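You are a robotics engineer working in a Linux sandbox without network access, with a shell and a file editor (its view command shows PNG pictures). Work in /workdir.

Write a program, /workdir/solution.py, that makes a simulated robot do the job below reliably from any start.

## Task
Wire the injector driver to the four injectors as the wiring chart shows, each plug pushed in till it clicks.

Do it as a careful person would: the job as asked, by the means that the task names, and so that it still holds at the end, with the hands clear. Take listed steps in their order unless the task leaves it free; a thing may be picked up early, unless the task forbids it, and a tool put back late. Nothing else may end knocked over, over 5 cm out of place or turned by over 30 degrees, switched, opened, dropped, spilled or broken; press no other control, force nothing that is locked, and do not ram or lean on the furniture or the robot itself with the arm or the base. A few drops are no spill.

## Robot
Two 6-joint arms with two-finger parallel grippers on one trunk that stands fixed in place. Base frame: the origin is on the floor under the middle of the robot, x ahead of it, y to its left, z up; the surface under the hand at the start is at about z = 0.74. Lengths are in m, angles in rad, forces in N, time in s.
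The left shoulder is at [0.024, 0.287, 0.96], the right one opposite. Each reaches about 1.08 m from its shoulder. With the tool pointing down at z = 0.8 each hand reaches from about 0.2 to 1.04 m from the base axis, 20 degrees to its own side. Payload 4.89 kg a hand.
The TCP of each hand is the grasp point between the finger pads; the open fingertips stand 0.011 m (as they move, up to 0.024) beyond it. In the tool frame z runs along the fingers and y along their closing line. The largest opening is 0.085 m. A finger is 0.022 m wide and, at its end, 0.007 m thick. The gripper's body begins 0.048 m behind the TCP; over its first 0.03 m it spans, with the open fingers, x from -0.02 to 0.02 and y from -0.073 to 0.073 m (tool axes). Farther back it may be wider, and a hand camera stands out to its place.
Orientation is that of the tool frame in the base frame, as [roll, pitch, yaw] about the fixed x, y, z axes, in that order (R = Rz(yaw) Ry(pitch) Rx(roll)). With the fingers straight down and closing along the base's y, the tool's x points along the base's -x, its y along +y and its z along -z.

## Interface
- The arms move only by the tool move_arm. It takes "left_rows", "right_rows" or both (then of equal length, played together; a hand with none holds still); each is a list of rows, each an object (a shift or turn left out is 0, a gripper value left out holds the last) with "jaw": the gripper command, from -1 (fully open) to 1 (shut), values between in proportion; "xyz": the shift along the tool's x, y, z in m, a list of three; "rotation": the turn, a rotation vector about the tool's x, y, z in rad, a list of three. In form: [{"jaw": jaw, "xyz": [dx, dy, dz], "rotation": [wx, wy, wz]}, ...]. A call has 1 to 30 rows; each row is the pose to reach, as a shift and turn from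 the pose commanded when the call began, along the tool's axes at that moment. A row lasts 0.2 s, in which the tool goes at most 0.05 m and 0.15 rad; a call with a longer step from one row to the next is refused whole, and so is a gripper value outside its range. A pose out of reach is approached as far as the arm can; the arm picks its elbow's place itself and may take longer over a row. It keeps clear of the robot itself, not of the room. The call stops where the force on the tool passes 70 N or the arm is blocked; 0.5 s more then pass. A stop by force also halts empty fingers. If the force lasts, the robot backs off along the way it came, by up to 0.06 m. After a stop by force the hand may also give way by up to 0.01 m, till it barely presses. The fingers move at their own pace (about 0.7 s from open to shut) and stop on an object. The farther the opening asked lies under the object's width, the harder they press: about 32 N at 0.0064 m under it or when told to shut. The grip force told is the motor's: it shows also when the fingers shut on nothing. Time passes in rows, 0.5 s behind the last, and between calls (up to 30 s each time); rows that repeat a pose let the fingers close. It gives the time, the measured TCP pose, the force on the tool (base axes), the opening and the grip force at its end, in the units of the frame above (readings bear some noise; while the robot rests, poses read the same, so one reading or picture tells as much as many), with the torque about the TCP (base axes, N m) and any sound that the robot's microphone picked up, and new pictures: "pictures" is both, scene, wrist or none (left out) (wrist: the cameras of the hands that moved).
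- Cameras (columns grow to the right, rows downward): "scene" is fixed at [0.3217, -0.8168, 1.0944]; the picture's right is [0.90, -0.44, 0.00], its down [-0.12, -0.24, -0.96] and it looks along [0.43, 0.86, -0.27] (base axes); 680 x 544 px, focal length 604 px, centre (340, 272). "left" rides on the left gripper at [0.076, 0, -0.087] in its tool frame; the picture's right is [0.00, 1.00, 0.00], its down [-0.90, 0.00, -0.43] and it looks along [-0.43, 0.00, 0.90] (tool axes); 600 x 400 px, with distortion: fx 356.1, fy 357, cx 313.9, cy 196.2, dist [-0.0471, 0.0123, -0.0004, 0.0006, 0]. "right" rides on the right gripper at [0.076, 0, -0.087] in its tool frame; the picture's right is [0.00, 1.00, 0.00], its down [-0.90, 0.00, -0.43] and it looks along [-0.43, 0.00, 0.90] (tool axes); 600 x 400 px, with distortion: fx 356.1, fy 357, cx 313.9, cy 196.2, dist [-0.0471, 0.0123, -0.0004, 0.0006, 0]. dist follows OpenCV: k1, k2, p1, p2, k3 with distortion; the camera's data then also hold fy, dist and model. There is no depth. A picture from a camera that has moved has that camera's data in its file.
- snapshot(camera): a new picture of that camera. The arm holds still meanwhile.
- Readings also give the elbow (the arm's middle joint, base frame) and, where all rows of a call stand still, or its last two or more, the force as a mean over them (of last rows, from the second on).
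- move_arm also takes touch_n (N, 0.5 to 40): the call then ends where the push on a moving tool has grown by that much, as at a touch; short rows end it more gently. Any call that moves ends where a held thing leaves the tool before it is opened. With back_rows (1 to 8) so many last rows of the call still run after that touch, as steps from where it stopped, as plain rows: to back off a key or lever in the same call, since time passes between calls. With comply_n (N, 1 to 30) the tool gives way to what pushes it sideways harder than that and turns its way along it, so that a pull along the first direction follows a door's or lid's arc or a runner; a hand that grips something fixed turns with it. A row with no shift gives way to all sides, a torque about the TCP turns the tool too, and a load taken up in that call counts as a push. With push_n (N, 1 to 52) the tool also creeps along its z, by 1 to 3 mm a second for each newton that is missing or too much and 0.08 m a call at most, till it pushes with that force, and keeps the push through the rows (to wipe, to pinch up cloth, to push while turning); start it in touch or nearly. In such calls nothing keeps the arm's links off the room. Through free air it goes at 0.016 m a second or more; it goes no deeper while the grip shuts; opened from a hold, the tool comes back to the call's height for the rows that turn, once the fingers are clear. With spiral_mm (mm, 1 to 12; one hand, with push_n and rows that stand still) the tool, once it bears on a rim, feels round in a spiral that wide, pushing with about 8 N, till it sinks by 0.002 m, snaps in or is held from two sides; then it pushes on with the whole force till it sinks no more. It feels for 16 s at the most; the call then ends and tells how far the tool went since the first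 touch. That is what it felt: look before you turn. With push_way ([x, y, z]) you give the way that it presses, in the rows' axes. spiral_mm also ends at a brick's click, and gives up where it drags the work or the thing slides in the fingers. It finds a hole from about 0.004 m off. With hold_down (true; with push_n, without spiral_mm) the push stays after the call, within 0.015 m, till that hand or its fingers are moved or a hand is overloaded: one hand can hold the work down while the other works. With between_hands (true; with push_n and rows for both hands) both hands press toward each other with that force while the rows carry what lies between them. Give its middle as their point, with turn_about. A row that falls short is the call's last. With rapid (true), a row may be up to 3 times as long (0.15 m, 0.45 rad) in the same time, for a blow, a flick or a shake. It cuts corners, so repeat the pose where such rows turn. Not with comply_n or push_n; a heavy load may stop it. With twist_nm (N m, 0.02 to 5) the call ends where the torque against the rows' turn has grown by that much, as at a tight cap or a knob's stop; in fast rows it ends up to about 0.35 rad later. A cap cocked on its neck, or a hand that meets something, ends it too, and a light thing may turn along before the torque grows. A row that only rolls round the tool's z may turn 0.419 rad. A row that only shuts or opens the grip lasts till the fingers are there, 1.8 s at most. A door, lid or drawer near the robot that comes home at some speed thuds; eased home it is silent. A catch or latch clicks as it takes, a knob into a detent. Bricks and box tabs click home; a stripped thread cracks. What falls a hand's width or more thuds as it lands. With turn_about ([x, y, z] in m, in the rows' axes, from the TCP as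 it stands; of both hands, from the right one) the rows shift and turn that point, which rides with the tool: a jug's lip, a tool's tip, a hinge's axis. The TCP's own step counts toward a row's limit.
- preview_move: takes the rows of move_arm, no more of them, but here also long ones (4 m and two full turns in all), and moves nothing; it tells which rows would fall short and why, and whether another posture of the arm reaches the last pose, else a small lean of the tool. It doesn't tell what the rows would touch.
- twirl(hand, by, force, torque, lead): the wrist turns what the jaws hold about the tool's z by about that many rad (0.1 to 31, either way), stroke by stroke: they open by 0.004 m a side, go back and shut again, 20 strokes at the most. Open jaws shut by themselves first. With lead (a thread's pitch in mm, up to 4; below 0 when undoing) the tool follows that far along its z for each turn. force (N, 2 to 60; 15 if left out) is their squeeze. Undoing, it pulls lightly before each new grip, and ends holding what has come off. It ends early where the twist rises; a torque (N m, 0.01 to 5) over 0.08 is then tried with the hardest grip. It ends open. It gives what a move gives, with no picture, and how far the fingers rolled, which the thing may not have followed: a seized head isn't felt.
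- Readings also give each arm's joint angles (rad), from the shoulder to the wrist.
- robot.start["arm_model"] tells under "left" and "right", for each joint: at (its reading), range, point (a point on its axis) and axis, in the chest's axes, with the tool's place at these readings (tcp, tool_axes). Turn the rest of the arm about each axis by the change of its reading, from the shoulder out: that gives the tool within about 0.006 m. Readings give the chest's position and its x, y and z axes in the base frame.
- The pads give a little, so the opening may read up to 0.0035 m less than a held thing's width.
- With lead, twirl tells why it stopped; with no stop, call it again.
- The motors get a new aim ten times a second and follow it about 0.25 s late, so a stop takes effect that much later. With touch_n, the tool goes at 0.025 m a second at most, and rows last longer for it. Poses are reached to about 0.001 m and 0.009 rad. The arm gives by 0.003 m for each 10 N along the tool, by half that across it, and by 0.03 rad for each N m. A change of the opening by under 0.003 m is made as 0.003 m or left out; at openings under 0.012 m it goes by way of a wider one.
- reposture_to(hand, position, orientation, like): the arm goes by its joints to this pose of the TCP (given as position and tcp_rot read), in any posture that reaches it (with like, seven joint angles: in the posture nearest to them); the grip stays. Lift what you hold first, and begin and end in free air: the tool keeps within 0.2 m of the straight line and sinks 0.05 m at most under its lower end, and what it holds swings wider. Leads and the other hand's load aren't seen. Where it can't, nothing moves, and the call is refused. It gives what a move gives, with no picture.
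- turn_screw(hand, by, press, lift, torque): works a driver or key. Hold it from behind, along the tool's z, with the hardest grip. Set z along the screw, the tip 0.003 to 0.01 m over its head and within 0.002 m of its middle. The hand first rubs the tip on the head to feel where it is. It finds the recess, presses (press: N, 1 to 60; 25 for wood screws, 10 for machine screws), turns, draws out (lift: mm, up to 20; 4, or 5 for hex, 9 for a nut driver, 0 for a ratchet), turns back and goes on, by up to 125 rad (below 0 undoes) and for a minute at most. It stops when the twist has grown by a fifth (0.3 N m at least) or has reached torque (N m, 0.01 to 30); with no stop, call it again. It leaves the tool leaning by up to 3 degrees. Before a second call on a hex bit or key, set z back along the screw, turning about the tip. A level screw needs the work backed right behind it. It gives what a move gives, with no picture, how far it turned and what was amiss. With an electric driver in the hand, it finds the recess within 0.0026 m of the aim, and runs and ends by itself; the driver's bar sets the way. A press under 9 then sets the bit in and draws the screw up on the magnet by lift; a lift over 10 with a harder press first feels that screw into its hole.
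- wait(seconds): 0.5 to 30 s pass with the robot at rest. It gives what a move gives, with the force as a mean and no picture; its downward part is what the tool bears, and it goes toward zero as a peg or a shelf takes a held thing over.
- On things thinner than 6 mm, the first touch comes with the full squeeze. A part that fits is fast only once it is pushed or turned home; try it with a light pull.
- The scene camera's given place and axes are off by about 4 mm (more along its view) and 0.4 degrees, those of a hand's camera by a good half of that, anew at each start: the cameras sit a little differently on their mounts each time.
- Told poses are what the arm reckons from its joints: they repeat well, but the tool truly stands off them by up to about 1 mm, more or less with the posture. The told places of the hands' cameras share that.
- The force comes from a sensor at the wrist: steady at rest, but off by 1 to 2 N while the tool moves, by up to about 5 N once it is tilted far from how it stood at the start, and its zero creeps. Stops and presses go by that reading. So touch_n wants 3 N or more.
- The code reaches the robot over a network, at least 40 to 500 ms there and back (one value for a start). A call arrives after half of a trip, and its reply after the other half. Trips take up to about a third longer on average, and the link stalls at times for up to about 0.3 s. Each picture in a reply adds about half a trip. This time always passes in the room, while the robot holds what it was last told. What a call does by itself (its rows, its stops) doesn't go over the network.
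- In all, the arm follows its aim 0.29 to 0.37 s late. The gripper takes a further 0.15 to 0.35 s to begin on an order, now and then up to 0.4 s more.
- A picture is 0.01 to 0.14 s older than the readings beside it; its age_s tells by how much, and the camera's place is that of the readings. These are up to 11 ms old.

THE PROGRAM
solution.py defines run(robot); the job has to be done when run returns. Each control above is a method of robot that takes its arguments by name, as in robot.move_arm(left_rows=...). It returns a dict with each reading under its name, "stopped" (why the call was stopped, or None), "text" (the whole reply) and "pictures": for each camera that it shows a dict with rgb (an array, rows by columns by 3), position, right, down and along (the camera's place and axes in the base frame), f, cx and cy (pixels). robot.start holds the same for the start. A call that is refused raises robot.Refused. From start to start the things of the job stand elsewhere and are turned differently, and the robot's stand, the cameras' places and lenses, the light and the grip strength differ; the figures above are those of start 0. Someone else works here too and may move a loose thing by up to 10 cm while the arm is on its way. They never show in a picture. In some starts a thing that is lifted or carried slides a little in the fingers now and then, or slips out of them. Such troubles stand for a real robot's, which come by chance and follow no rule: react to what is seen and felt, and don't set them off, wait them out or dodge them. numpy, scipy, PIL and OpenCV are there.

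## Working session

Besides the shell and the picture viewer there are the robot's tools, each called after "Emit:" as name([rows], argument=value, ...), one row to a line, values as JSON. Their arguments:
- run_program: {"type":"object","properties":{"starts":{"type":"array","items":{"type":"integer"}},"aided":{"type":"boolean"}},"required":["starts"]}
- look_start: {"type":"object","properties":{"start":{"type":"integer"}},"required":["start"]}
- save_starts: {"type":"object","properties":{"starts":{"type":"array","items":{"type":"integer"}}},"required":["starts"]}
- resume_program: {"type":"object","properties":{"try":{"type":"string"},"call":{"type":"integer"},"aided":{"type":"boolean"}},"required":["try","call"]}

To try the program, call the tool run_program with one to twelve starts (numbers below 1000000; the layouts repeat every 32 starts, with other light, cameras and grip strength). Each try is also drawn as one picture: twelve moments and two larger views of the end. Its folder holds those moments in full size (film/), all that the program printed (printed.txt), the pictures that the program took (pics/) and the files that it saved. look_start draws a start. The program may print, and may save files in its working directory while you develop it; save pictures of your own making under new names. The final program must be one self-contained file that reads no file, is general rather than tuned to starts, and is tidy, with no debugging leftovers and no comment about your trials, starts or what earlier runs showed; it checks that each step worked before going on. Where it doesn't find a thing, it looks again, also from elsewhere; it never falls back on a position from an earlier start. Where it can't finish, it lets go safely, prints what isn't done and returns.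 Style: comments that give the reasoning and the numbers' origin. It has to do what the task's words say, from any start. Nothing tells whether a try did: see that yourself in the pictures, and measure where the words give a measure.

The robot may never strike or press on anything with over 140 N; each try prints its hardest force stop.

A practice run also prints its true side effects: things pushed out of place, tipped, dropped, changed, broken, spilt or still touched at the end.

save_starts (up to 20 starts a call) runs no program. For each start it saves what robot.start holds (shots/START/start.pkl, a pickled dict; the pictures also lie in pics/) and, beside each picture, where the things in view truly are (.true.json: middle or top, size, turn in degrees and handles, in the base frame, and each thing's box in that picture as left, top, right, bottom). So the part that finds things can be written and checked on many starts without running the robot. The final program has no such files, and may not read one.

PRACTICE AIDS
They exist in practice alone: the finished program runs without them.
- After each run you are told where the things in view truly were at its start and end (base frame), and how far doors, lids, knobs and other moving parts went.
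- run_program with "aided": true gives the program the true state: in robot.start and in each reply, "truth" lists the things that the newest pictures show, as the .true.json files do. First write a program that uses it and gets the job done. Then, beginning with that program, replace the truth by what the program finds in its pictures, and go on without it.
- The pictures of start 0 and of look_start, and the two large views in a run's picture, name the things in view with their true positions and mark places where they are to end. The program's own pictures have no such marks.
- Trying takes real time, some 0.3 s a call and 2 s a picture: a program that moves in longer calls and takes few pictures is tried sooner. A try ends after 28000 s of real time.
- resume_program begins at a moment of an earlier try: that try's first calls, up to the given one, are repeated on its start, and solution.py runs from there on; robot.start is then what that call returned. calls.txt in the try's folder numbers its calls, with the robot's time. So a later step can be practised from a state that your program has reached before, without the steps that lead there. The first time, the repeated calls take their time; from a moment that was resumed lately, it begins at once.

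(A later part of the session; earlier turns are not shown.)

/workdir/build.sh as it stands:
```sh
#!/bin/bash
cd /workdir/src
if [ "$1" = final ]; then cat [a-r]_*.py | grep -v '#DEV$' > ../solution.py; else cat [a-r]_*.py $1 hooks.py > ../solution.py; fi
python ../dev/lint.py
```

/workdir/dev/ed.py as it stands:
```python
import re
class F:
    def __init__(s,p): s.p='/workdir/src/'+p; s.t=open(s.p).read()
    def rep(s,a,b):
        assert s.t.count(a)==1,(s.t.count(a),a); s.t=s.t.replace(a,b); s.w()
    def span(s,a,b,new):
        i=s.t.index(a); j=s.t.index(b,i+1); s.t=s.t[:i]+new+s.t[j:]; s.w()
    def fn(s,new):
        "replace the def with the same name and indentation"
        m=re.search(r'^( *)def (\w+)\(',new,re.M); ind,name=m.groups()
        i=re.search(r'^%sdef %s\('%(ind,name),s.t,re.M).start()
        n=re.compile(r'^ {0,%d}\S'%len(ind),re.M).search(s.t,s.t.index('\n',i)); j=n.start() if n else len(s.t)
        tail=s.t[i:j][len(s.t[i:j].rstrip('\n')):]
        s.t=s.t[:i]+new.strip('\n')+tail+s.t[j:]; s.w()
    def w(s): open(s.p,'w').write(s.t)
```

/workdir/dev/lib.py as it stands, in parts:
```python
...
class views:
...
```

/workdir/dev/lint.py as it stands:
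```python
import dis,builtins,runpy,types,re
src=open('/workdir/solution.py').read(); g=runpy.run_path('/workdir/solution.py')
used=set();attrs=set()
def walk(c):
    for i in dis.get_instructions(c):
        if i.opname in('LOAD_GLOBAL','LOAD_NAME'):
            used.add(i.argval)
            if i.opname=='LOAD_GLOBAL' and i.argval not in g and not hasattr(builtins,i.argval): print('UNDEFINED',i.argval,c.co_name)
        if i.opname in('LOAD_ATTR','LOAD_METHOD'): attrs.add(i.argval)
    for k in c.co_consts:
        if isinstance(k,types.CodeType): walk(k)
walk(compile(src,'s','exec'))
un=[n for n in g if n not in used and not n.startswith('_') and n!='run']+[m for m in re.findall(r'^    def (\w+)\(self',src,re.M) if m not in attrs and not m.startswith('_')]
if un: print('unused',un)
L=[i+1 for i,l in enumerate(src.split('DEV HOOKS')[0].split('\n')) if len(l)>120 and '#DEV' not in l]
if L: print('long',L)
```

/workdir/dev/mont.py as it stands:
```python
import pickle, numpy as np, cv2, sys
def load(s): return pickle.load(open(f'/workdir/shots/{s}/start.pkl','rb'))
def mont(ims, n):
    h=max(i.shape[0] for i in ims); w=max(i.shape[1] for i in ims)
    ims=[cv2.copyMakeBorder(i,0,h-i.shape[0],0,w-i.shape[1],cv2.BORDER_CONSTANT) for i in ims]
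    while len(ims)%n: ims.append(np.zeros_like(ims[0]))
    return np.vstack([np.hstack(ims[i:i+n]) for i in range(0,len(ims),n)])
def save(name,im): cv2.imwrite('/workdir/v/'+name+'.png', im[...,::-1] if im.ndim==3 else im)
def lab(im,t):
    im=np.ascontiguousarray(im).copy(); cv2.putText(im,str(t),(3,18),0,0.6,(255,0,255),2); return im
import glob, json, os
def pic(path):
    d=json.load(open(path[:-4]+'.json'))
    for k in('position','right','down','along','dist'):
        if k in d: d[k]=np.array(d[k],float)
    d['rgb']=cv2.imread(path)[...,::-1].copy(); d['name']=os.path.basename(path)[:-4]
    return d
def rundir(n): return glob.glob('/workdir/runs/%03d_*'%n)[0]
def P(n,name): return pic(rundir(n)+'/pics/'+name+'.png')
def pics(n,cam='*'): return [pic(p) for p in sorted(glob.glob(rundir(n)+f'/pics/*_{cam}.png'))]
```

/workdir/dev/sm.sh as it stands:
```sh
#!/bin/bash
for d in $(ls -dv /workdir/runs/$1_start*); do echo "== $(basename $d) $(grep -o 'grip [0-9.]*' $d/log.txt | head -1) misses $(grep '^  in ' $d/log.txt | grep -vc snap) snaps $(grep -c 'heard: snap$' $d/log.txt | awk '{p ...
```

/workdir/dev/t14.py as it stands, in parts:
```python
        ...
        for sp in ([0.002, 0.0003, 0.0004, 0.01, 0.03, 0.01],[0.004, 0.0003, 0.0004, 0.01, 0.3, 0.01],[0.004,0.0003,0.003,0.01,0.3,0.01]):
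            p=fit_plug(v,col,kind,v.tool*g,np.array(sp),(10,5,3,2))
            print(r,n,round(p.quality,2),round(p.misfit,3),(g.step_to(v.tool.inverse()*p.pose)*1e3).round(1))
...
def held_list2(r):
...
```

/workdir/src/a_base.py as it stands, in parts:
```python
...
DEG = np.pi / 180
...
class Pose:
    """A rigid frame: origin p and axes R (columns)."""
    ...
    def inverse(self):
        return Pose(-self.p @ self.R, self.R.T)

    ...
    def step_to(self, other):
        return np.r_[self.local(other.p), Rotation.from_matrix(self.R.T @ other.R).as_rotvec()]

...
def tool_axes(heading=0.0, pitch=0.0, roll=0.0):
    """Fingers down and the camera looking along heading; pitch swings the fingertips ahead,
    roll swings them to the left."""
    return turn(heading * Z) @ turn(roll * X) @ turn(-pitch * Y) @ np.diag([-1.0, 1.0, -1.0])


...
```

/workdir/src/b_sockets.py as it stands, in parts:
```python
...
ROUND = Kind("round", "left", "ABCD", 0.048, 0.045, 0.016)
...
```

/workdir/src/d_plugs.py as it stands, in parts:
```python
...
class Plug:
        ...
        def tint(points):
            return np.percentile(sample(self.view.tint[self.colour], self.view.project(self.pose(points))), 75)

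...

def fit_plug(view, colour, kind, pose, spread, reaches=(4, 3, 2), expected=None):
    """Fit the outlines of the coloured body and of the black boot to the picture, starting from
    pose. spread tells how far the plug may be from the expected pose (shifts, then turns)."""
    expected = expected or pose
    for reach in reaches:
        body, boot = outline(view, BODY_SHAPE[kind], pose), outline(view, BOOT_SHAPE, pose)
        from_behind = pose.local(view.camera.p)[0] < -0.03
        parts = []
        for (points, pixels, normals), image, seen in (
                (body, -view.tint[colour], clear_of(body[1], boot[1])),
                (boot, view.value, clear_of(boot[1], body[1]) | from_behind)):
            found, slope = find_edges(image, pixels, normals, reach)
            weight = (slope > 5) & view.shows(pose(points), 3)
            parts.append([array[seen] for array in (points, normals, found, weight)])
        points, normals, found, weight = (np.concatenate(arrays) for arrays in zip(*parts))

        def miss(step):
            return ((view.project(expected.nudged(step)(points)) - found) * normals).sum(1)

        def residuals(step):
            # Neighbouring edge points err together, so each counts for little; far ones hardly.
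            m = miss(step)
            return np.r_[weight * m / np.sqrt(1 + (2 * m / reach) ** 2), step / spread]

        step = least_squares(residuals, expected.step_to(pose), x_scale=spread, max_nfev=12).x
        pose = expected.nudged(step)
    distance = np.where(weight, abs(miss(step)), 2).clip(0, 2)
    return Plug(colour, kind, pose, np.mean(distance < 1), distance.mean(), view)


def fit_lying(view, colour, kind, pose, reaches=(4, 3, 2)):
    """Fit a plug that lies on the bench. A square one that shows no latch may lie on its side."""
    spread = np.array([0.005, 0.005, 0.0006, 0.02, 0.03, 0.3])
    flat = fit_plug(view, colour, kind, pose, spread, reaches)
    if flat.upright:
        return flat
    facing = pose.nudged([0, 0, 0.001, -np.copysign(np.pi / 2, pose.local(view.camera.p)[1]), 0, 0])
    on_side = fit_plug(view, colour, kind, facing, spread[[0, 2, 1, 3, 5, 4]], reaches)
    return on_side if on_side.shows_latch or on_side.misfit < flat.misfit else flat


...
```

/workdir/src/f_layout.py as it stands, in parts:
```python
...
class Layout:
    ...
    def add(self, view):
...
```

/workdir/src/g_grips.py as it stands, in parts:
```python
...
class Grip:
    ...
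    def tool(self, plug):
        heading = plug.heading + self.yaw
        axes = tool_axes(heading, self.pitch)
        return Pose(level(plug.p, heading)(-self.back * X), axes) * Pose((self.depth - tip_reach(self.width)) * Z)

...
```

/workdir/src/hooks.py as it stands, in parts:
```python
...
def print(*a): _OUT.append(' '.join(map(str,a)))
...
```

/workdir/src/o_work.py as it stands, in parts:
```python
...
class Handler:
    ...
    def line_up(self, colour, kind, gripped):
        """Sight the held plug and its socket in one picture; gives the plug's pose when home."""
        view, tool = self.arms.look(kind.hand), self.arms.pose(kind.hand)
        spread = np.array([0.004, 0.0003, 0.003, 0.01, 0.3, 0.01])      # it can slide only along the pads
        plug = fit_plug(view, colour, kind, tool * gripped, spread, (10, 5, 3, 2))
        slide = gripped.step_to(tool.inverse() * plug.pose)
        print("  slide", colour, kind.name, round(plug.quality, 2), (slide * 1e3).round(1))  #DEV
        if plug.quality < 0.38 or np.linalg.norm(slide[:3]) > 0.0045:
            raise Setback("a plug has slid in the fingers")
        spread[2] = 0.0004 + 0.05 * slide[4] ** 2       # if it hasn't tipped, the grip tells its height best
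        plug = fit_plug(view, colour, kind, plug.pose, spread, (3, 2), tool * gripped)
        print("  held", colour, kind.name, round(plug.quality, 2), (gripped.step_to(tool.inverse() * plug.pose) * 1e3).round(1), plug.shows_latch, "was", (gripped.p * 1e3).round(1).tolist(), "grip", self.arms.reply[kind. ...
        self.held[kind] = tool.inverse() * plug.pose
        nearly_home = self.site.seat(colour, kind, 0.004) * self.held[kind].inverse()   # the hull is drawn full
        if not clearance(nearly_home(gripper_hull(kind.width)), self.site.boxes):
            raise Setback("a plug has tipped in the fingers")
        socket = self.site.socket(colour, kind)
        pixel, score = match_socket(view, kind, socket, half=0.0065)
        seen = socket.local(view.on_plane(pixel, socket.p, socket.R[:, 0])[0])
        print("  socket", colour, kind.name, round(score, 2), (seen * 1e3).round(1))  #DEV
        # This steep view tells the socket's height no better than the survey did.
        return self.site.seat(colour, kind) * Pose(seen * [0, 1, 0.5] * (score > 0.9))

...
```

View /workdir/v/a.png

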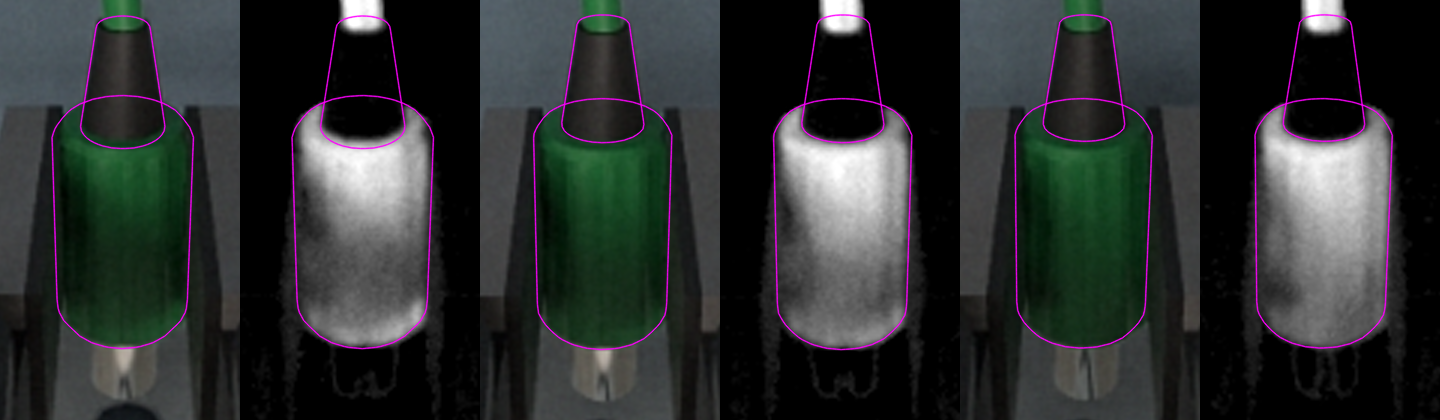

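```bash
cd /workdir/dev; cat > t19.py <<'E'
from t14 import *
import lib, os
src=open('../src/d_plugs.py').read(); i=src.index('def fit_plug'); j=src.index('def fit_lying'); src=src[i:j]
var={}
for name,reps in dict(base=[],th3=[('slope > 5','slope > 3')],th2=[('slope > 5','slope > 2')],boot=[('slope > 5','slope > 2.5'),('(boot, view.value,','(boot, view.value + view.tint[colour],')]).items():
    t=src
    for a,b in reps: assert a in t; t=t.replace(a,b)
    g=dict(vars(lib)); exec(t,g); var[name]=g['fit_plug']
rows={}
for d in sorted(glob.glob('/workdir/runs/01[789]_start*')):
    r=os.path.basename(d); H=held_list2(r); V=views(r)
    for n,col,kind,was,ok in H:
        if not ok and not r.endswith('52'): continue
        v=V[n]; lean=np.round(np.arcsin(np.hypot(*v.tool.R[:2,2]))/DEG/5)*5*DEG*ok
        g=Pose(was,tool_axes(0,lean).T)
        for name,f in var.items():
            p=f(v,col,kind,v.tool*g,np.array([0.004,0.0003,0.003,0.01,0.3,0.01]),(10,5,3,2)); s=g.step_to(v.tool.inverse()*p.pose)*1e3
            if ok: rows.setdefault((kind.name,col,name),[]).append([p.quality,s[0],s[2],s[4]])
            if r.endswith('52') and col=='green' and kind is ROUND: print(n,name,round(p.quality,2),s.round(1))
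for k,a in sorted(rows.items()): a=np.array(a); print(k,len(a),np.median(a,0).round(2),a.std(0).round(2),a[:,0].min().round(2))
E
python t19.py
```

```text
33 base 0.49 [-1.3 -0.1  2.6 -0.4 -5.2 -3.7]
33 th3 0.56 [-1.1 -0.3  2.4 -1.2 -8.  -9.7]
33 th2 0.59 [ -0.9  -0.4   2.1  -1.7 -11.1 -12.9]
33 boot 0.66 [ -0.   -0.3   0.8  -1.1 -94.5 -11.1]
34 base 0.52 [ -0.3  -0.2   1.   -0.4 -87.9  -4.7]
34 th3 0.67 [  0.1  -0.4   0.4  -0.8 -88.9 -14. ]
34 th2 0.68 [  0.1  -0.4   0.4  -0.9 -89.2 -13.7]
34 boot 0.69 [  0.1  -0.4   0.4  -0.8 -88.8 -14.1]
35 base 0.58 [  0.2  -0.4   0.3  -0.5 -99.  -15.1]
35 th3 0.62 [ -0.4  -0.5   1.4  -1.7 -17.6 -17. ]
35 th2 0.62 [ -0.6  -0.5   1.6  -1.9 -16.1 -18.1]
35 boot 0.65 [  0.2  -0.4   0.4  -0.6 -94.  -16.7]
43 base 0.5 [-1.7 -0.1  1.9 -0.5 82.  -2.6]
43 th3 0.52 [-1.6 -0.2  1.7 -1.3 81.2 -6.1]
43 th2 0.53 [-1.6 -0.2  1.7 -1.5 80.5 -7.1]
43 boot 0.63 [ -0.2  -0.3  -0.4  -1.3 -13.5  -9. ]
('round', 'blue', 'base') 20 [ 0.65 -0.09 -0.46 -2.71] [ 0.04  0.39  0.37 19.14] 0.56
('round', 'blue', 'boot') 20 [ 0.68  0.04 -0.55 -3.44] [ 0.04  0.45  0.44 18.51] 0.6
('round', 'blue', 'th2') 20 [ 0.69  0.1  -0.55 -3.51] [ 0.03  0.41  0.4  18.69] 0.61
('round', 'blue', 'th3') 20 [ 0.69  0.07 -0.49 -3.7 ] [ 0.03  0.43  0.41 18.93] 0.61
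('round', 'green', 'base') 21 [ 0.6   0.21 -0.4  -7.1 ] [ 0.05  0.61  0.66 23.48] 0.5
('round', 'green', 'boot') 21 [ 0.67  0.25 -0.5  -6.62] [ 0.05  0.5   0.48 14.07] 0.58
('round', 'green', 'th2') 21 [ 0.68  0.28 -0.53 -6.9 ] [ 0.06  0.62  0.65 23.21] 0.53
('round', 'green', 'th3') 21 [ 0.66  0.26 -0.45 -6.72] [ 0.06  0.61  0.66 23.39] 0.52
('round', 'red', 'base') 18 [  0.7    0.48  -0.39 -20.89] [ 0.04  0.48  0.29 20.48] 0.64
('round', 'red', 'boot') 18 [  0.74   0.53  -0.49 -19.91] [ 0.03  0.52  0.34 20.43] 0.66
('round', 'red', 'th2') 18 [  0.75   0.54  -0.53 -20.47] [ 0.03  0.51  0.33 20.58] 0.66
('round', 'red', 'th3') 18 [  0.73   0.54  -0.51 -20.66] [ 0.03  0.47  0.3  20.66] 0.67
('round', 'yellow', 'base') 20 [  0.71   0.42  -0.1  -14.58] [ 0.03  0.48  0.47 22.2 ] 0.66
('round', 'yellow', 'boot') 20 [  0.72   0.47  -0.21 -14.12] [ 0.03  0.49  0.47 21.57] 0.66
('round', 'yellow', 'th2') 20 [  0.73   0.46  -0.14 -14.24] [ 0.03  0.49  0.47 22.25] 0.65
('round', 'yellow', 'th3') 20 [  0.73   0.44  -0.11 -14.62] [ 0.03  0.48  0.47 22.09] 0.67
('square', 'blue', 'base') 20 [  0.76   0.55  -0.8  -10.02] [ 0.05  0.77  0.89 18.66] 0.62
('square', 'blue', 'boot') 20 [  0.78   1.39  -1.88 -25.4 ] [ 0.04  0.95  1.12 25.87] 0.68
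('square', 'blue', 'th2') 20 [  0.8    1.12  -1.6  -21.48] [ 0.04  0.96  1.09 21.64] 0.7
('square', 'blue', 'th3') 20 [  0.79   1.    -1.39 -21.41] [ 0.04  0.9   1.01 20.79] 0.65
('square', 'green', 'base') 23 [  0.77   0.49  -0.73 -13.  ] [ 0.04  0.6   0.7  42.32] 0.64
('square', 'green', 'boot') 23 [  0.81   0.64  -0.97 -19.38] [ 0.05  0.81  0.89 45.66] 0.67
('square', 'green', 'th2') 23 [  0.83   0.69  -0.94 -16.73] [ 0.04  0.71  0.79 43.64] 0.68
('square', 'green', 'th3') 23 [  0.81   0.62  -0.89 -19.56] [ 0.04  0.72  0.78 43.58] 0.68
('square', 'red', 'base') 18 [  0.82   0.69  -0.59 -28.75] [ 0.04  0.4   0.53 28.79] 0.75
('square', 'red', 'boot') 18 [  0.83   1.39  -1.17 -39.86] [ 0.04  0.65  0.83 30.63] 0.74
('square', 'red', 'th2') 18 [  0.84   1.2   -1.05 -36.21] [ 0.05  0.62  0.78 30.28] 0.74
('square', 'red', 'th3') 18 [  0.84   1.19  -1.04 -35.7 ] [ 0.05  0.6   0.76 30.14] 0.74
('square', 'yellow', 'base') 20 [  0.81   0.79  -0.89 -37.4 ] [ 0.04  0.51  0.82 48.53] 0.71
('square', 'yellow', 'boot') 20 [  0.81   1.27  -1.45 -39.57] [ 0.04  0.69  0.97 46.91] 0.74
('square', 'yellow', 'th2') 20 [  0.82   1.15  -1.24 -38.51] [ 0.04  0.59  0.89 47.98] 0.73
('square', 'yellow', 'th3') 20 [  0.82   1.14  -1.21 -38.06] [ 0.04  0.61  0.91 48.03] 0.73
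```

```bash
cd /workdir/dev; python - <<'E'
from ed import *
f=F('d_plugs.py')
f.rep('(boot, view.value,','(boot, view.value + view.tint[colour],')
f.rep('slope > 5','slope > 4')
f=F('o_work.py')
f.rep('[0.004, 0.0003, 0.003, 0.01, 0.3, 0.01])      #','[0.004, 0.0003, 0.0015, 0.01, 0.3, 0.01])     #')
E
cat > t20.py <<'E'
from t14 import *
import os
for d in sorted(glob.glob('/workdir/runs/01[4789]_start*')):
    r=os.path.basename(d); H=held_list2(r); V=views(r); seen=set()
    for n,col,kind,was,ok in H:
        if (col,kind,tuple(was)) in seen: continue
        seen.add((col,kind,tuple(was)))
        v=V[n]; lean=np.round(np.arcsin(np.hypot(*v.tool.R[:2,2]))/DEG/5)*5*DEG
        g=Pose(was,tool_axes(0,lean).T); sp=np.array([0.004,0.0003,0.0015,0.01,0.3,0.01])
        p=fit_plug(v,col,kind,v.tool*g,sp,(10,5,3,2)); s=g.step_to(v.tool.inverse()*p.pose)
        sp[2]=0.0004+0.05*s[4]**2
        q=fit_plug(v,col,kind,p.pose,sp,(3,2),v.tool*g); t=g.step_to(v.tool.inverse()*q.pose)
        if np.linalg.norm(s[:3])>.003 or abs(s[4])>.1 or p.quality<.56: print(r,n,col,kind.name,ok,round(p.quality,2),(s*1e3).round(1)[[0,2,4]],(t*1e3).round(1)[[0,2,4]])
E
python t20.py
```

```text
014_start12 36 green square True 0.66 [  1.7  -1.5 125.5] [  1.5  -1.3 127.4]
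014_start15 31 green round False 0.33 [  -4.7    0.2 -261.6] [  -3.8   -5.9 -333.2]
014_start2 43 green round True 0.55 [-0.2  0.   2.7] [-0.2  0.   3.2]
014_start8 35 green square False 0.68 [  -0.8   -9.  -326.1] [  -0.4   -9.8 -324.9]
018_start19 52 blue square True 0.71 [  2.1  -2.6 -53.3] [  0.2  -0.4 -12.9]
018_start20 78 red square False 0.85 [ -0.2   1.2 206.7] [ -0.3   1.3 208.1]
018_start20 331 red square False 0.76 [  2.1   0.7 287.5] [  1.7   1.6 338.3]
018_start20 373 red square False 0.25 [ -0.1   0.5 -92.2] [0.5 0.3 1.5]
018_start21 39 green square True 0.76 [  -0.1   -1.3 -115.7] [  -0.2   -1.2 -114.2]
018_start21 50 yellow round False 0.76 [  -0.8   -1.4 -231.1] [  -0.8   -1.5 -232.6]
019_start22 42 green square True 0.79 [   1.7   -2.  -106.4] [   1.4   -1.6 -101. ]
019_start22 60 green square True 0.76 [   1.5   -2.  -115.3] [   1.2   -1.7 -107.6]
019_start23 47 yellow square True 0.76 [  2.   -2.6 -53.5] [  0.2  -0.4 -18.3]
019_start26 68 red square True 0.76 [   2.    -2.2 -128.9] [   1.8   -2.  -125.6]
019_start30 52 blue square True 0.64 [  2.1  -3.  -43.2] [-0.1 -0.4 -0.4]
019_start31 49 yellow square True 0.8 [   0.3   -3.3 -240.5] [   0.5   -3.5 -241.9]
019_start52 59 red square True 0.84 [   0.7   -1.4 -100.6] [  0.5  -1.1 -94.7]
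```

```bash
cd /workdir; sed -i 's/np.linalg.norm(slide\[:3\]) > 0.0045/np.linalg.norm(slide[:3]) > 0.005/' src/o_work.py; ./build.sh; grep -l 'slipped out' runs/*/log.txt
```

```text
(no output)
```

Emit:
run_program(starts=[64,65,66,67,68,69,70,71,72,73,74,75])

```text
start 64: the program ran to its end; ended at 445 s after 352 calls; force stops 0; side effects: none; picture: runs/020_start64/film.png
truly, at the start (base frame, m): red injector lead middle [0.679, 0.026, 0.744]; red round plug middle [0.598, 0.265, 0.748], turned 12.0 degrees; red square plug middle [0.715, -0.212, 0.748], turned 164.0 degrees; yellow injector lead middle [0.595, -0.088, 0.743]; yellow round plug middle [0.603, 0.17, 0.748], turned -2.0 degrees; yellow square plug middle [0.586, -0.345, 0.748], turned 178.0 degrees; green injector lead middle [0.786, -0.007, 0.743]; green round plug middle [0.784, 0.251, 0.748], turned 0.0 degrees; green square plug middle [0.787, -0.264, 0.748], turned -180.0 degrees; blue injector lead middle [0.672, 0.023, 0.743]; blue round plug middle [0.7, 0.279, 0.748], turned -7.0 degrees; blue square plug middle [0.639, -0.232, 0.748], turned 173.0 degrees; yellow inlet cap middle [0.733, 0.515, 0.749], turned -90.0 degrees
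truly, at the end (base frame, m): red injector lead middle [0.698, 0.005, 0.782]; red round plug middle [0.801, 0.152, 0.785], turned -89.0 degrees; red square plug middle [0.801, -0.129, 0.868], turned -90.0 degrees; yellow injector lead middle [0.705, -0.068, 0.797]; yellow round plug middle [0.801, 0.104, 0.785], turned -89.0 degrees; yellow square plug middle [0.801, -0.237, 0.868], turned -91.0 degrees; green injector lead middle [0.706, -0.124, 0.799]; green round plug middle [0.801, 0.056, 0.785], turned -89.0 degrees; green square plug middle [0.801, -0.291, 0.868], turned -90.0 degrees; blue injector lead middle [0.68, -0.093, 0.79]; blue round plug middle [0.801, 0.008, 0.785], turned -90.0 degrees; blue square plug middle [0.801, -0.183, 0.868], turned -90.0 degrees; small drive hub middle [0.755, -0.665, 0.759], turned -90.0 degrees; brass restrictor middle [0.808, 0.539, 0.757], turned -90.0 degrees; large pilot ring middle [0.845, -0.665, 0.751], turned -90.0 degrees; copper seal ring middle [0.852, 0.539, 0.764], turned -90.0 degrees
All eight plugs have clicked and are home. | cpu 25

start 65: the program ran to its end; ended at 520 s after 390 calls; force stops 0; side effects: none; picture: runs/020_start65/film.png
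truly, at the start (base frame, m): red injector lead middle [0.766, 0.043, 0.743]; red round plug middle [0.796, 0.299, 0.748], turned -7.0 degrees; red square plug middle [0.734, -0.212, 0.748], turned 178.0 degrees; yellow injector lead middle [0.608, -0.054, 0.743]; yellow round plug middle [0.604, 0.204, 0.748], turned 1.0 degrees; yellow square plug middle [0.611, -0.311, 0.748], turned -179.0 degrees; green injector lead middle [0.761, -0.043, 0.745]; green round plug middle [0.727, 0.197, 0.748], turned -17.0 degrees; green square plug middle [0.819, -0.284, 0.748], turned 176.0 degrees; blue injector lead middle [0.807, -0.164, 0.743]; blue round plug middle [0.833, 0.092, 0.748], turned -6.0 degrees; blue square plug middle [0.781, -0.42, 0.748], turned 174.0 degrees
truly, at the end (base frame, m): red injector lead middle [0.744, 0.009, 0.787]; red round plug middle [0.851, 0.152, 0.785], turned -89.0 degrees; red square plug middle [0.851, -0.129, 0.868], turned -90.0 degrees; yellow injector lead middle [0.758, -0.068, 0.792]; yellow round plug middle [0.851, 0.104, 0.785], turned -89.0 degrees; yellow square plug middle [0.851, -0.237, 0.868], turned -91.0 degrees; green injector lead middle [0.759, -0.124, 0.793]; green round plug middle [0.851, 0.056, 0.785], turned -89.0 degrees; green square plug middle [0.851, -0.291, 0.868], turned -91.0 degrees; blue injector lead middle [0.731, -0.094, 0.787]; blue round plug middle [0.851, 0.008, 0.785], turned -90.0 degrees; blue square plug middle [0.851, -0.183, 0.868], turned -90.0 degrees; small drive hub middle [0.805, -0.665, 0.759], turned -90.0 degrees; large pilot ring middle [0.895, -0.665, 0.751], turned -90.0 degrees; seal tin middle [0.715, -0.73, 0.753], turned -90.0 degrees; large drive hub middle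 [0.805, -0.765, 0.761], turned -90.0 degrees
All eight plugs have clicked and are home. | cpu 40

start 66: the program ran to its end; ended at 476 s after 305 calls; force stops 0; side effects: none; picture: runs/020_start66/film.png
truly, at the start (base frame, m): red injector lead middle [0.662, 0.118, 0.743]; red round plug middle [0.647, 0.368, 0.748], turned -14.0 degrees; red square plug middle [0.678, -0.133, 0.748], turned 179.0 degrees; yellow injector lead middle [0.573, 0.128, 0.743]; yellow round plug middle [0.565, 0.385, 0.748], turned 2.0 degrees; yellow square plug middle [0.581, -0.129, 0.748], turned -178.0 degrees; green injector lead middle [0.749, -0.011, 0.743]; green round plug middle [0.765, 0.246, 0.748], turned -3.0 degrees; green square plug middle [0.734, -0.268, 0.748], turned 177.0 degrees; blue injector lead middle [0.668, 0.049, 0.744]; blue round plug middle [0.702, 0.302, 0.748], turned -15.0 degrees; blue square plug middle [0.668, -0.207, 0.748], turned -179.0 degrees
truly, at the end (base frame, m): red injector lead middle [0.695, 0.108, 0.785]; red round plug middle [0.801, 0.252, 0.785], turned -90.0 degrees; red square plug middle [0.801, -0.029, 0.868], turned -90.0 degrees; yellow injector lead middle [0.702, 0.034, 0.804]; yellow round plug middle [0.801, 0.204, 0.785], turned -90.0 degrees; yellow square plug middle [0.801, -0.137, 0.868], turned -90.0 degrees; green injector lead middle [0.703, -0.022, 0.808]; green round plug middle [0.801, 0.156, 0.785], turned -90.0 degrees; green square plug middle [0.801, -0.191, 0.868], turned -91.0 degrees; blue injector lead middle [0.682, 0.007, 0.785]; blue round plug middle [0.801, 0.108, 0.785], turned -90.0 degrees; blue square plug middle [0.801, -0.083, 0.868], turned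 -90.0 degrees; small drive hub middle [0.755, -0.565, 0.759], turned -90.0 degrees; large pilot ring middle [0.845, -0.565, 0.751], turned -90.0 degrees; seal tin middle [0.665, -0.63, 0.753], turned -90.0 degrees; parts rack middle [0.83, 0.685, 0.753], turned -90.0 degrees
All eight plugs have clicked and are home. | cpu 22

start 67: the program ran to its end; ended at 407 s after 320 calls; force stops 0; side effects: none; picture: runs/020_start67/film.png
truly, at the start (base frame, m): red injector lead middle [0.745, -0.144, 0.743]; red round plug middle [0.755, 0.113, 0.748], turned -2.0 degrees; red square plug middle [0.734, -0.401, 0.748], turned 178.0 degrees; yellow injector lead middle [0.659, -0.272, 0.743]; yellow round plug middle [0.648, -0.015, 0.748], turned 3.0 degrees; yellow square plug middle [0.673, -0.529, 0.748], turned -177.0 degrees; green injector lead middle [0.827, -0.125, 0.743]; green round plug middle [0.851, 0.131, 0.748], turned -5.0 degrees; green square plug middle [0.803, -0.381, 0.748], turned 175.0 degrees; blue injector lead middle [0.684, -0.053, 0.743]; blue round plug middle [0.691, 0.205, 0.748], turned -3.0 degrees; blue square plug middle [0.7, -0.308, 0.748], turned -170.0 degrees
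truly, at the end (base frame, m): red injector lead middle [0.748, -0.092, 0.783]; red round plug middle [0.851, 0.052, 0.785], turned -90.0 degrees; red square plug middle [0.851, -0.229, 0.868], turned -90.0 degrees; yellow injector lead middle [0.755, -0.167, 0.798]; yellow round plug middle [0.851, 0.004, 0.785], turned -90.0 degrees; yellow square plug middle [0.851, -0.337, 0.868], turned -91.0 degrees; green injector lead middle [0.756, -0.223, 0.8]; green round plug middle [0.851, -0.044, 0.785], turned -90.0 degrees; green square plug middle [0.851, -0.391, 0.868], turned -91.0 degrees; blue injector lead middle [0.73, -0.193, 0.79]; blue round plug middle [0.851, -0.092, 0.785], turned -90.0 degrees; blue square plug middle [0.851, -0.283, 0.868], turned -90.0 degrees; small drive hub middle [0.805, -0.765, 0.759], turned -90.0 degrees; large pilot ring middle [0.895, -0.765, 0.751], turned -90.0 degrees; seal tin middle [0.715, -0.83, 0.753], turned -90.0 degrees; parts rack middle [0.88, 0.485, 0.753], turned -90.0 degrees
All eight plugs have clicked and are home. | cpu 24

start 68: the program ran to its end; ended at 414 s after 309 calls; force stops 0; side effects: none; picture: runs/020_start68/film.png
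truly, at the start (base frame, m): red injector lead middle [0.799, -0.079, 0.743]; red round plug middle [0.793, 0.179, 0.748], turned 2.0 degrees; red square plug middle [0.805, -0.336, 0.748], turned -179.0 degrees; yellow injector lead middle [0.677, -0.248, 0.743]; yellow round plug middle [0.623, 0.004, 0.748], turned 12.0 degrees; yellow square plug middle [0.729, -0.499, 0.748], turned -169.0 degrees; green injector lead middle [0.762, -0.156, 0.743]; green round plug middle [0.702, 0.089, 0.748], turned 29.0 degrees; green square plug middle [0.761, -0.411, 0.748], turned 177.0 degrees; blue injector lead middle [0.692, -0.202, 0.744]; blue round plug middle [0.691, 0.053, 0.748], turned 6.0 degrees; blue square plug middle [0.664, -0.456, 0.748], turned 177.0 degrees
truly, at the end (base frame, m): red injector lead middle [0.746, -0.093, 0.784]; red round plug middle [0.851, 0.052, 0.785], turned -90.0 degrees; red square plug middle [0.851, -0.229, 0.868], turned -90.0 degrees; yellow injector lead middle [0.753, -0.167, 0.801]; yellow round plug middle [0.851, 0.004, 0.785], turned -89.0 degrees; yellow square plug middle [0.851, -0.337, 0.868], turned -91.0 degrees; green injector lead middle [0.752, -0.222, 0.808]; green round plug middle [0.851, -0.044, 0.785], turned -90.0 degrees; green square plug middle [0.851, -0.391, 0.868], turned -91.0 degrees; blue injector lead middle [0.732, -0.193, 0.785]; blue round plug middle [0.851, -0.092, 0.785], turned -90.0 degrees; blue square plug middle [0.851, -0.283, 0.868], turned -90.0 degrees; small drive hub middle [0.805, -0.765, 0.759], turned -90.0 degrees; large pilot ring middle [0.895, -0.765, 0.751], turned -90.0 degrees; seal tin middle [0.715, -0.83, 0.753], turned -90.0 degrees; large drive hub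 middle [0.805, -0.865, 0.761], turned -90.0 degrees
All eight plugs have clicked and are home. | cpu 23

start 69: the program ran to its end; ended at 518 s after 392 calls; force stops 0; side effects: none; picture: runs/020_start69/film.png
truly, at the start (base frame, m): red injector lead middle [0.826, -0.266, 0.743]; red round plug middle [0.827, -0.012, 0.748], turned -9.0 degrees; red square plug middle [0.823, -0.52, 0.748], turned 176.0 degrees; yellow injector lead middle [0.692, -0.25, 0.744]; yellow round plug middle [0.645, 0.003, 0.748], turned 15.0 degrees; yellow square plug middle [0.722, -0.505, 0.748], turned -174.0 degrees; green injector lead middle [0.84, -0.104, 0.744]; green round plug middle [0.852, 0.153, 0.748], turned -4.0 degrees; green square plug middle [0.815, -0.358, 0.748], turned 175.0 degrees; blue injector lead middle [0.667, -0.164, 0.743]; blue round plug middle [0.663, 0.093, 0.748], turned 1.0 degrees; blue square plug middle [0.671, -0.421, 0.748], turned -179.0 degrees
truly, at the end (base frame, m): red injector lead middle [0.746, -0.091, 0.785]; red round plug middle [0.851, 0.052, 0.785], turned -90.0 degrees; red square plug middle [0.851, -0.229, 0.868], turned -90.0 degrees; yellow injector lead middle [0.757, -0.168, 0.794]; yellow round plug middle [0.851, 0.004, 0.785], turned -90.0 degrees; yellow square plug middle [0.851, -0.337, 0.868], turned -91.0 degrees; green injector lead middle [0.759, -0.225, 0.794]; green round plug middle [0.851, -0.044, 0.785], turned -90.0 degrees; green square plug middle [0.851, -0.391, 0.868], turned -90.0 degrees; blue injector lead middle [0.73, -0.193, 0.788]; blue round plug middle [0.851, -0.092, 0.785], turned -90.0 degrees; blue square plug middle [0.851, -0.283, 0.868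], turned -90.0 degrees; yellow inlet cap middle [0.783, 0.415, 0.749], turned -90.0 degrees; small drive hub middle [0.805, -0.765, 0.759], turned -90.0 degrees; brass restrictor middle [0.858, 0.439, 0.757], turned -90.0 degrees; red outlet cap middle [0.725, 0.47, 0.752], turned -90.0 degrees
All eight plugs have clicked and are home. | cpu 31

start 70: the program ran to its end; ended at 705 s after 547 calls; force stops 0; side effects: none; picture: runs/020_start70/film.png
truly, at the start (base frame, m): red injector lead middle [0.65, -0.089, 0.743]; red round plug middle [0.612, 0.166, 0.748], turned 8.0 degrees; red square plug middle [0.688, -0.343, 0.748], turned -172.0 degrees; yellow injector lead middle [0.669, 0.057, 0.743]; yellow round plug middle [0.626, 0.31, 0.748], turned 12.0 degrees; yellow square plug middle [0.719, -0.194, 0.748], turned -165.0 degrees; green injector lead middle [0.722, -0.076, 0.744]; green round plug middle [0.667, 0.172, 0.748], turned 9.0 degrees; green square plug middle [0.764, -0.324, 0.748], turned -178.0 degrees; blue injector lead middle [0.575, 0.027, 0.743]; blue round plug middle [0.537, 0.282, 0.748], turned 8.0 degrees; blue square plug middle [0.613, -0.227, 0.748], turned -172.0 degrees
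truly, at the end (base frame, m): red injector lead middle [0.646, 0.058, 0.785]; red round plug middle [0.751, 0.202, 0.785], turned -89.0 degrees; red square plug middle [0.751, -0.079, 0.868], turned -90.0 degrees; yellow injector lead middle [0.657, -0.018, 0.794]; yellow round plug middle [0.751, 0.154, 0.785], turned -90.0 degrees; yellow square plug middle [0.751, -0.187, 0.868], turned -91.0 degrees; green injector lead middle [0.659, -0.074, 0.795]; green round plug middle [0.751, 0.106, 0.785], turned -90.0 degrees; green square plug middle [0.751, -0.241, 0.868], turned -91.0 degrees; blue injector lead middle [0.63, -0.043, 0.788]; blue round plug middle [0.751, 0.058, 0.785], turned -90.0 degrees; blue square plug middle [0.751, -0.133, 0.868], turned -90.0 degrees; yellow inlet cap middle [0.683, 0.565, 0.749], turned -90.0 degrees; small drive hub middle [0.705, -0.615, 0.759], turned -90.0 degrees; brass restrictor middle [0.758, 0.589, 0.757], turned -90.0 degrees; red outlet cap middle [0.625, 0.62, 0.752], turned -90.0 degrees
All eight plugs have clicked and are home. | cpu 55

start 71: the program ran to its end; ended at 396 s after 302 calls; force stops 0; side effects: none; picture: runs/020_start71/film.png
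truly, at the start (base frame, m): red injector lead middle [0.759, 0.063, 0.743]; red round plug middle [0.774, 0.32, 0.748], turned -4.0 degrees; red square plug middle [0.734, -0.191, 0.748], turned 173.0 degrees; yellow injector lead middle [0.682, -0.051, 0.743]; yellow round plug middle [0.639, 0.202, 0.748], turned 7.0 degrees; yellow square plug middle [0.728, -0.303, 0.748], turned -172.0 degrees; green injector lead middle [0.696, 0.016, 0.746]; green round plug middle [0.65, 0.262, 0.748], turned 0.0 degrees; green square plug middle [0.79, -0.22, 0.748], turned -163.0 degrees; blue injector lead middle [0.693, 0.043, 0.744]; blue round plug middle [0.725, 0.297, 0.748], turned -2.0 degrees; blue square plug middle [0.67, -0.211, 0.748], turned -175.0 degrees; yellow inlet cap middle [0.783, 0.565, 0.749], turned -90.0 degrees; red outlet cap middle [0.725, 0.62, 0.752], turned -90.0 degrees; red outlet cap middle [0.783, 0.62, 0.752], turned -90.0 degrees
truly, at the end (base frame, m): red injector lead middle [0.746, 0.059, 0.785]; red round plug middle [0.851, 0.202, 0.785], turned -90.0 degrees; red square plug middle [0.851, -0.079, 0.868], turned -90.0 degrees; yellow injector lead middle [0.753, -0.018, 0.802]; yellow round plug middle [0.851, 0.154, 0.785], turned -90.0 degrees; yellow square plug middle [0.851, -0.187, 0.868], turned -90.0 degrees; green injector lead middle [0.759, -0.075, 0.794]; green round plug middle [0.851, 0.106, 0.785], turned -90.0 degrees; green square plug middle [0.851, -0.241, 0.868], turned -90.0 degrees; blue injector lead middle [0.731, -0.041, 0.786]; blue round plug middle [0.851, 0.058, 0.785], turned -90.0 degrees; blue square plug middle [0.851, -0.133, 0.868], turned -90.0 degrees; yellow inlet cap middle [0.783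, 0.565, 0.749], turned -90.0 degrees; small drive hub middle [0.805, -0.615, 0.759], turned -90.0 degrees; brass restrictor middle [0.858, 0.589, 0.757], turned -90.0 degrees; red outlet cap middle [0.725, 0.62, 0.752], turned -90.0 degrees
All eight plugs have clicked and are home. | cpu 22

start 72: the program ran to its end; ended at 633 s after 461 calls; force stops 0; side effects: none; picture: runs/020_start72/film.png
truly, at the start (base frame, m): red injector lead middle [0.783, 0.008, 0.744]; red round plug middle [0.733, 0.26, 0.748], turned 11.0 degrees; red square plug middle [0.828, -0.243, 0.748], turned -175.0 degrees; yellow injector lead middle [0.644, -0.116, 0.743]; yellow round plug middle [0.645, 0.141, 0.748], turned 0.0 degrees; yellow square plug middle [0.643, -0.373, 0.748], turned 180.0 degrees; green injector lead middle [0.802, -0.055, 0.743]; green round plug middle [0.8, 0.202, 0.748], turned 3.0 degrees; green square plug middle [0.789, -0.312, 0.748], turned 175.0 degrees; blue injector lead middle [0.77, -0.202, 0.743]; blue round plug middle [0.709, 0.048, 0.748], turned 14.0 degrees; blue square plug middle [0.83, -0.452, 0.748], turned -167.0 degrees; yellow inlet cap middle [0.783, 0.515, 0.749], turned -90.0 degrees; red outlet cap middle [0.725, 0.57, 0.752], turned -90.0 degrees
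truly, at the end (base frame, m): red injector lead middle [0.747, 0.004, 0.782]; red round plug middle [0.851, 0.152, 0.785], turned -90.0 degrees; red square plug middle [0.851, -0.129, 0.868], turned -90.0 degrees; yellow injector lead middle [0.754, -0.067, 0.798]; yellow round plug middle [0.851, 0.104, 0.785], turned -89.0 degrees; yellow square plug middle [0.851, -0.237, 0.868], turned -91.0 degrees; green injector lead middle [0.754, -0.123, 0.803]; green round plug middle [0.851, 0.056, 0.785], turned -90.0 degrees; green square plug middle [0.851, -0.291, 0.868], turned -91.0 degrees; blue injector lead middle [0.73, -0.093, 0.79]; blue round plug middle [0.851, 0.008, 0.785], turned -89.0 degrees; blue square plug middle [0.851, -0.183, 0.868], turned -90.0 degrees; yellow inlet cap middle [0.783, 0.515, 0.749], turned -90.0 degrees; small drive hub middle [0.805, -0.665, 0.759], turned -90.0 degrees; red outlet cap middle [0.725, 0.57, 0.752], turned -90.0 degrees; large pilot ring middle [0.895, -0.665, 0.751], turned -90.0 degrees
All eight plugs have clicked and are home. | cpu 40

start 73: the program ran to its end; ended at 427 s after 335 calls; force stops 0; side effects: none; picture: runs/020_start73/film.png
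truly, at the start (base frame, m): red injector lead middle [0.682, -0.013, 0.743]; red round plug middle [0.618, 0.236, 0.748], turned 14.0 degrees; red square plug middle [0.757, -0.259, 0.748], turned -160.0 degrees; yellow injector lead middle [0.626, -0.156, 0.743]; yellow round plug middle [0.609, 0.101, 0.748], turned 4.0 degrees; yellow square plug middle [0.642, -0.413, 0.748], turned -176.0 degrees; green injector lead middle [0.755, -0.048, 0.743]; green round plug middle [0.698, 0.204, 0.748], turned 13.0 degrees; green square plug middle [0.81, -0.298, 0.748], turned -167.0 degrees; blue injector lead middle [0.743, -0.147, 0.744]; blue round plug middle [0.765, 0.11, 0.748], turned -5.0 degrees; blue square plug middle [0.729, -0.403, 0.748], turned -180.0 degrees
truly, at the end (base frame, m): red injector lead middle [0.746, -0.042, 0.784]; red round plug middle [0.851, 0.102, 0.785], turned -90.0 degrees; red square plug middle [0.851, -0.179, 0.868], turned -91.0 degrees; yellow injector lead middle [0.752, -0.117, 0.803]; yellow round plug middle [0.851, 0.054, 0.785], turned -89.0 degrees; yellow square plug middle [0.851, -0.287, 0.868], turned -90.0 degrees; green injector lead middle [0.753, -0.173, 0.806]; green round plug middle [0.851, 0.006, 0.785], turned -90.0 degrees; green square plug middle [0.851, -0.341, 0.868], turned -91.0 degrees; blue injector lead middle [0.732, -0.143, 0.785]; blue round plug middle [0.851, -0.042, 0.785], turned -90.0 degrees; blue square plug middle [0.851, -0.233, 0.868], turned -90.0 degrees; yellow inlet cap middle [0.783, 0.465, 0.749], turned -90.0 degrees; small drive hub middle [0.805, -0.715, 0.759], turned -90.0 degrees; brass restrictor middle [0.858, 0.489, 0.757], turned -90.0 degrees; large pilot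 ring middle [0.895, -0.715, 0.751], turned -90.0 degrees
All eight plugs have clicked and are home. | cpu 26

start 74: the program ran to its end; ended at 537 s after 333 calls; force stops 0; side effects: none; picture: runs/020_start74/film.png
truly, at the start (base frame, m): red injector lead middle [0.82, -0.146, 0.743]; red round plug middle [0.839, 0.111, 0.748], turned -4.0 degrees; red square plug middle [0.802, -0.403, 0.748], turned 176.0 degrees; yellow injector lead middle [0.65, -0.083, 0.743]; yellow round plug middle [0.658, 0.174, 0.748], turned -2.0 degrees; yellow square plug middle [0.641, -0.34, 0.748], turned 178.0 degrees; green injector lead middle [0.764, -0.039, 0.743]; green round plug middle [0.754, 0.219, 0.748], turned 2.0 degrees; green square plug middle [0.775, -0.295, 0.748], turned -178.0 degrees; blue injector lead middle [0.701, -0.12, 0.743]; blue round plug middle [0.712, 0.137, 0.748], turned -2.0 degrees; blue square plug middle [0.692, -0.377, 0.748], turned 178.0 degrees
truly, at the end (base frame, m): red injector lead middle [0.746, 0.009, 0.785]; red round plug middle [0.851, 0.152, 0.785], turned -89.0 degrees; red square plug middle [0.851, -0.129, 0.868], turned -90.0 degrees; yellow injector lead middle [0.757, -0.068, 0.794]; yellow round plug middle [0.851, 0.104, 0.785], turned -90.0 degrees; yellow square plug middle [0.851, -0.237, 0.868], turned -91.0 degrees; green injector lead middle [0.758, -0.125, 0.795]; green round plug middle [0.851, 0.056, 0.785], turned -90.0 degrees; green square plug middle [0.851, -0.291, 0.868], turned -90.0 degrees; blue injector lead middle [0.73, -0.094, 0.788]; blue round plug middle [0.85, 0.007, 0.785], turned -89.0 degrees; blue square plug middle [0.851, -0.183, 0.868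], turned -90.0 degrees; small drive hub middle [0.805, -0.665, 0.759], turned -90.0 degrees; large pilot ring middle [0.895, -0.665, 0.751], turned -90.0 degrees; seal tin middle [0.715, -0.73, 0.753], turned -90.0 degrees; large drive hub middle [0.805, -0.765, 0.761], turned -90.0 degrees
All eight plugs have clicked and are home. | cpu 24

start 75: the program ran to its end; ended at 536 s after 414 calls; force stops 0; side effects: none; picture: runs/020_start75/film.png
truly, at the start (base frame, m): red injector lead middle [0.734, 0.09, 0.744]; red round plug middle [0.784, 0.342, 0.748], turned -7.0 degrees; red square plug middle [0.679, -0.161, 0.748], turned 170.0 degrees; yellow injector lead middle [0.611, 0.049, 0.743]; yellow round plug middle [0.626, 0.306, 0.748], turned -3.0 degrees; yellow square plug middle [0.596, -0.207, 0.748], turned 177.0 degrees; green injector lead middle [0.728, -0.015, 0.745]; green round plug middle [0.752, 0.24, 0.749], turned -5.0 degrees; green square plug middle [0.704, -0.27, 0.748], turned 171.0 degrees; blue injector lead middle [0.678, 0.01, 0.743]; blue round plug middle [0.696, 0.267, 0.748], turned -4.0 degrees; blue square plug middle [0.66, -0.246, 0.748], turned 176.0 degrees
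truly, at the end (base frame, m): red injector lead middle [0.699, 0.057, 0.784]; red round plug middle [0.801, 0.202, 0.785], turned -90.0 degrees; red square plug middle [0.801, -0.079, 0.868], turned -90.0 degrees; yellow injector lead middle [0.704, -0.017, 0.798]; yellow round plug middle [0.801, 0.154, 0.785], turned -90.0 degrees; yellow square plug middle [0.801, -0.187, 0.868], turned -91.0 degrees; green injector lead middle [0.714, -0.067, 0.808]; green round plug middle [0.801, 0.106, 0.785], turned -89.0 degrees; green square plug middle [0.801, -0.241, 0.868], turned -91.0 degrees; blue injector lead middle [0.678, -0.044, 0.794]; blue round plug middle [0.801, 0.058, 0.785], turned -90.0 degrees; blue square plug middle [0.801, -0.133, 0.868], turned -90.0 degrees; yellow inlet cap middle [0.733, 0.565, 0.749], turned -90.0 degrees; small drive hub middle [0.755, -0.615, 0.759], turned -90.0 degrees; brass restrictor middle [0.808, 0.589, 0.757], turned -90.0 degrees; red outlet cap middle [0.675, 0.62, 0.752], turned -90.0 degrees
All eight plugs have clicked and are home. | cpu 33
```

```bash
cd /workdir; dev/sm.sh 020 22 | awk '/^==/{if(n>5||f)printf "%s",b; else if(h)print h, n; h=$0;b=$0"\n";n=0;f=0;next}{b=b $0"\n";n++; if($1!="drag")f=1}END{printf "%s",b}'; grep -h '  tug' runs/020*/log.txt | awk '$3>2{print $3}' | sort -n | awk '{a[NR]=$1}END{print a[1],a[int(NR/2)],a[NR-1],a[NR]}'; grep -h '^  on' runs/020*/log.txt | awk '{print $3}' | sort -n | awk '{a[NR]=$1}END{print a[1],a[int(NR/2)],a[NR-1],a[NR]}'
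```

```text
== 020_start64 grip 22.1 misses 1 snaps 8
drag green square yaw 90 pitch 18 back 0 [ -28. -196.] to [ -90. -185.]
 #115 t119 shift !! stopped in row 3 (right hand): the held thing left the tool
SETBACK yellow lead: a plug has slid in the fingers.
== 020_start65 grip 39.5 misses 0 snaps 8 5
== 020_start66 grip 42.1 misses 0 snaps 8 1
== 020_start67 grip 23.5 misses 0 snaps 8 1
== 020_start68 grip 34.8 misses 0 snaps 8 1
== 020_start69 grip 32.3 misses 0 snaps 8 4
== 020_start70 grip 26.7 misses 0 snaps 8
drag green square yaw 90 [ -1. -307.] to [ -40. -305.]
drag yellow square yaw 90 [ -45. -176.] to [-190. -185.]
 #83 t95 shift !! stopped in row 1 (right hand): touch
SETBACK yellow lead: a plug has slid in the fingers.
 #208 t260 let_go !! stopped in row 1 (left hand): touch
drag yellow round yaw -90 [-239. 208.] to [-240. 230.]
roll yellow False False
drag yellow square yaw 90 pitch -40 back 0 [-251. -282.] to [-251. -282.]
 #277 t333 reach !! stopped in row 1 (right hand): touch
SETBACK yellow lead: something is in the fingers' way.
drag yellow square yaw 90 [-254. -283.] to [-210. -290.]
SETBACK yellow lead: the fingers didn't close on the plug alone.
drag yellow square yaw 0 pitch 0 back 26 [-250. -296.] to [-200. -290.]
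 #325 t387 reach !! stopped in row 1 (right hand): touch
drag red square yaw 90 [ -76. -325.] to [-110. -320.]
== 020_start71 grip 34.8 misses 0 snaps 8 1
== 020_start72 grip 32.7 misses 0 snaps 8
drag red square yaw 90 pitch 18 back 0 [ -36. -175.] to [-110. -200.]
drag blue round yaw -90 [-155. 119.] to [-180. 200.]
 #77 t79 shift !! stopped in row 2 (left hand): the held thing left the tool
drag blue round yaw -90 [-154. 121.] to [-180. 200.]
drag green round yaw -90 [-63. 273.] to [-80. 275.]
drag blue square yaw 90 [ -46. -299.] to [-110. -305.]
 #205 t248 shift !! stopped in row 3 (right hand): the held thing left the tool
 #206 t250 shift !! stopped in row 1 (right hand): touch
 #296 t369 bring !! stopped in row 4 (left hand): the held thing left the tool
SETBACK green lead: a plug slipped out of the fingers.
payout tilt 0
drag green round yaw -90 [-166. 143.] to [-150. 230.]
== 020_start73 grip 39.1 misses 0 snaps 8 2
== 020_start74 grip 32.9 misses 0 snaps 8 2
== 020_start75 grip 31.9 misses 0 snaps 8
drag red square yaw 90 [-135. -142.] to [-180. -155.]
drag green round yaw -90 [-66. 238.] to [-90. 245.]
 #158 t177 reach !! stopped in row 1 (right hand): touch
SETBACK red lead: something is in the fingers' way.
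drag red square yaw 90 [-179. -213.] to [-190. -260.]
SETBACK blue lead: a plug has tipped in the fingers.
2.2 3.1 6.0 6.4
9 14 18 30
```

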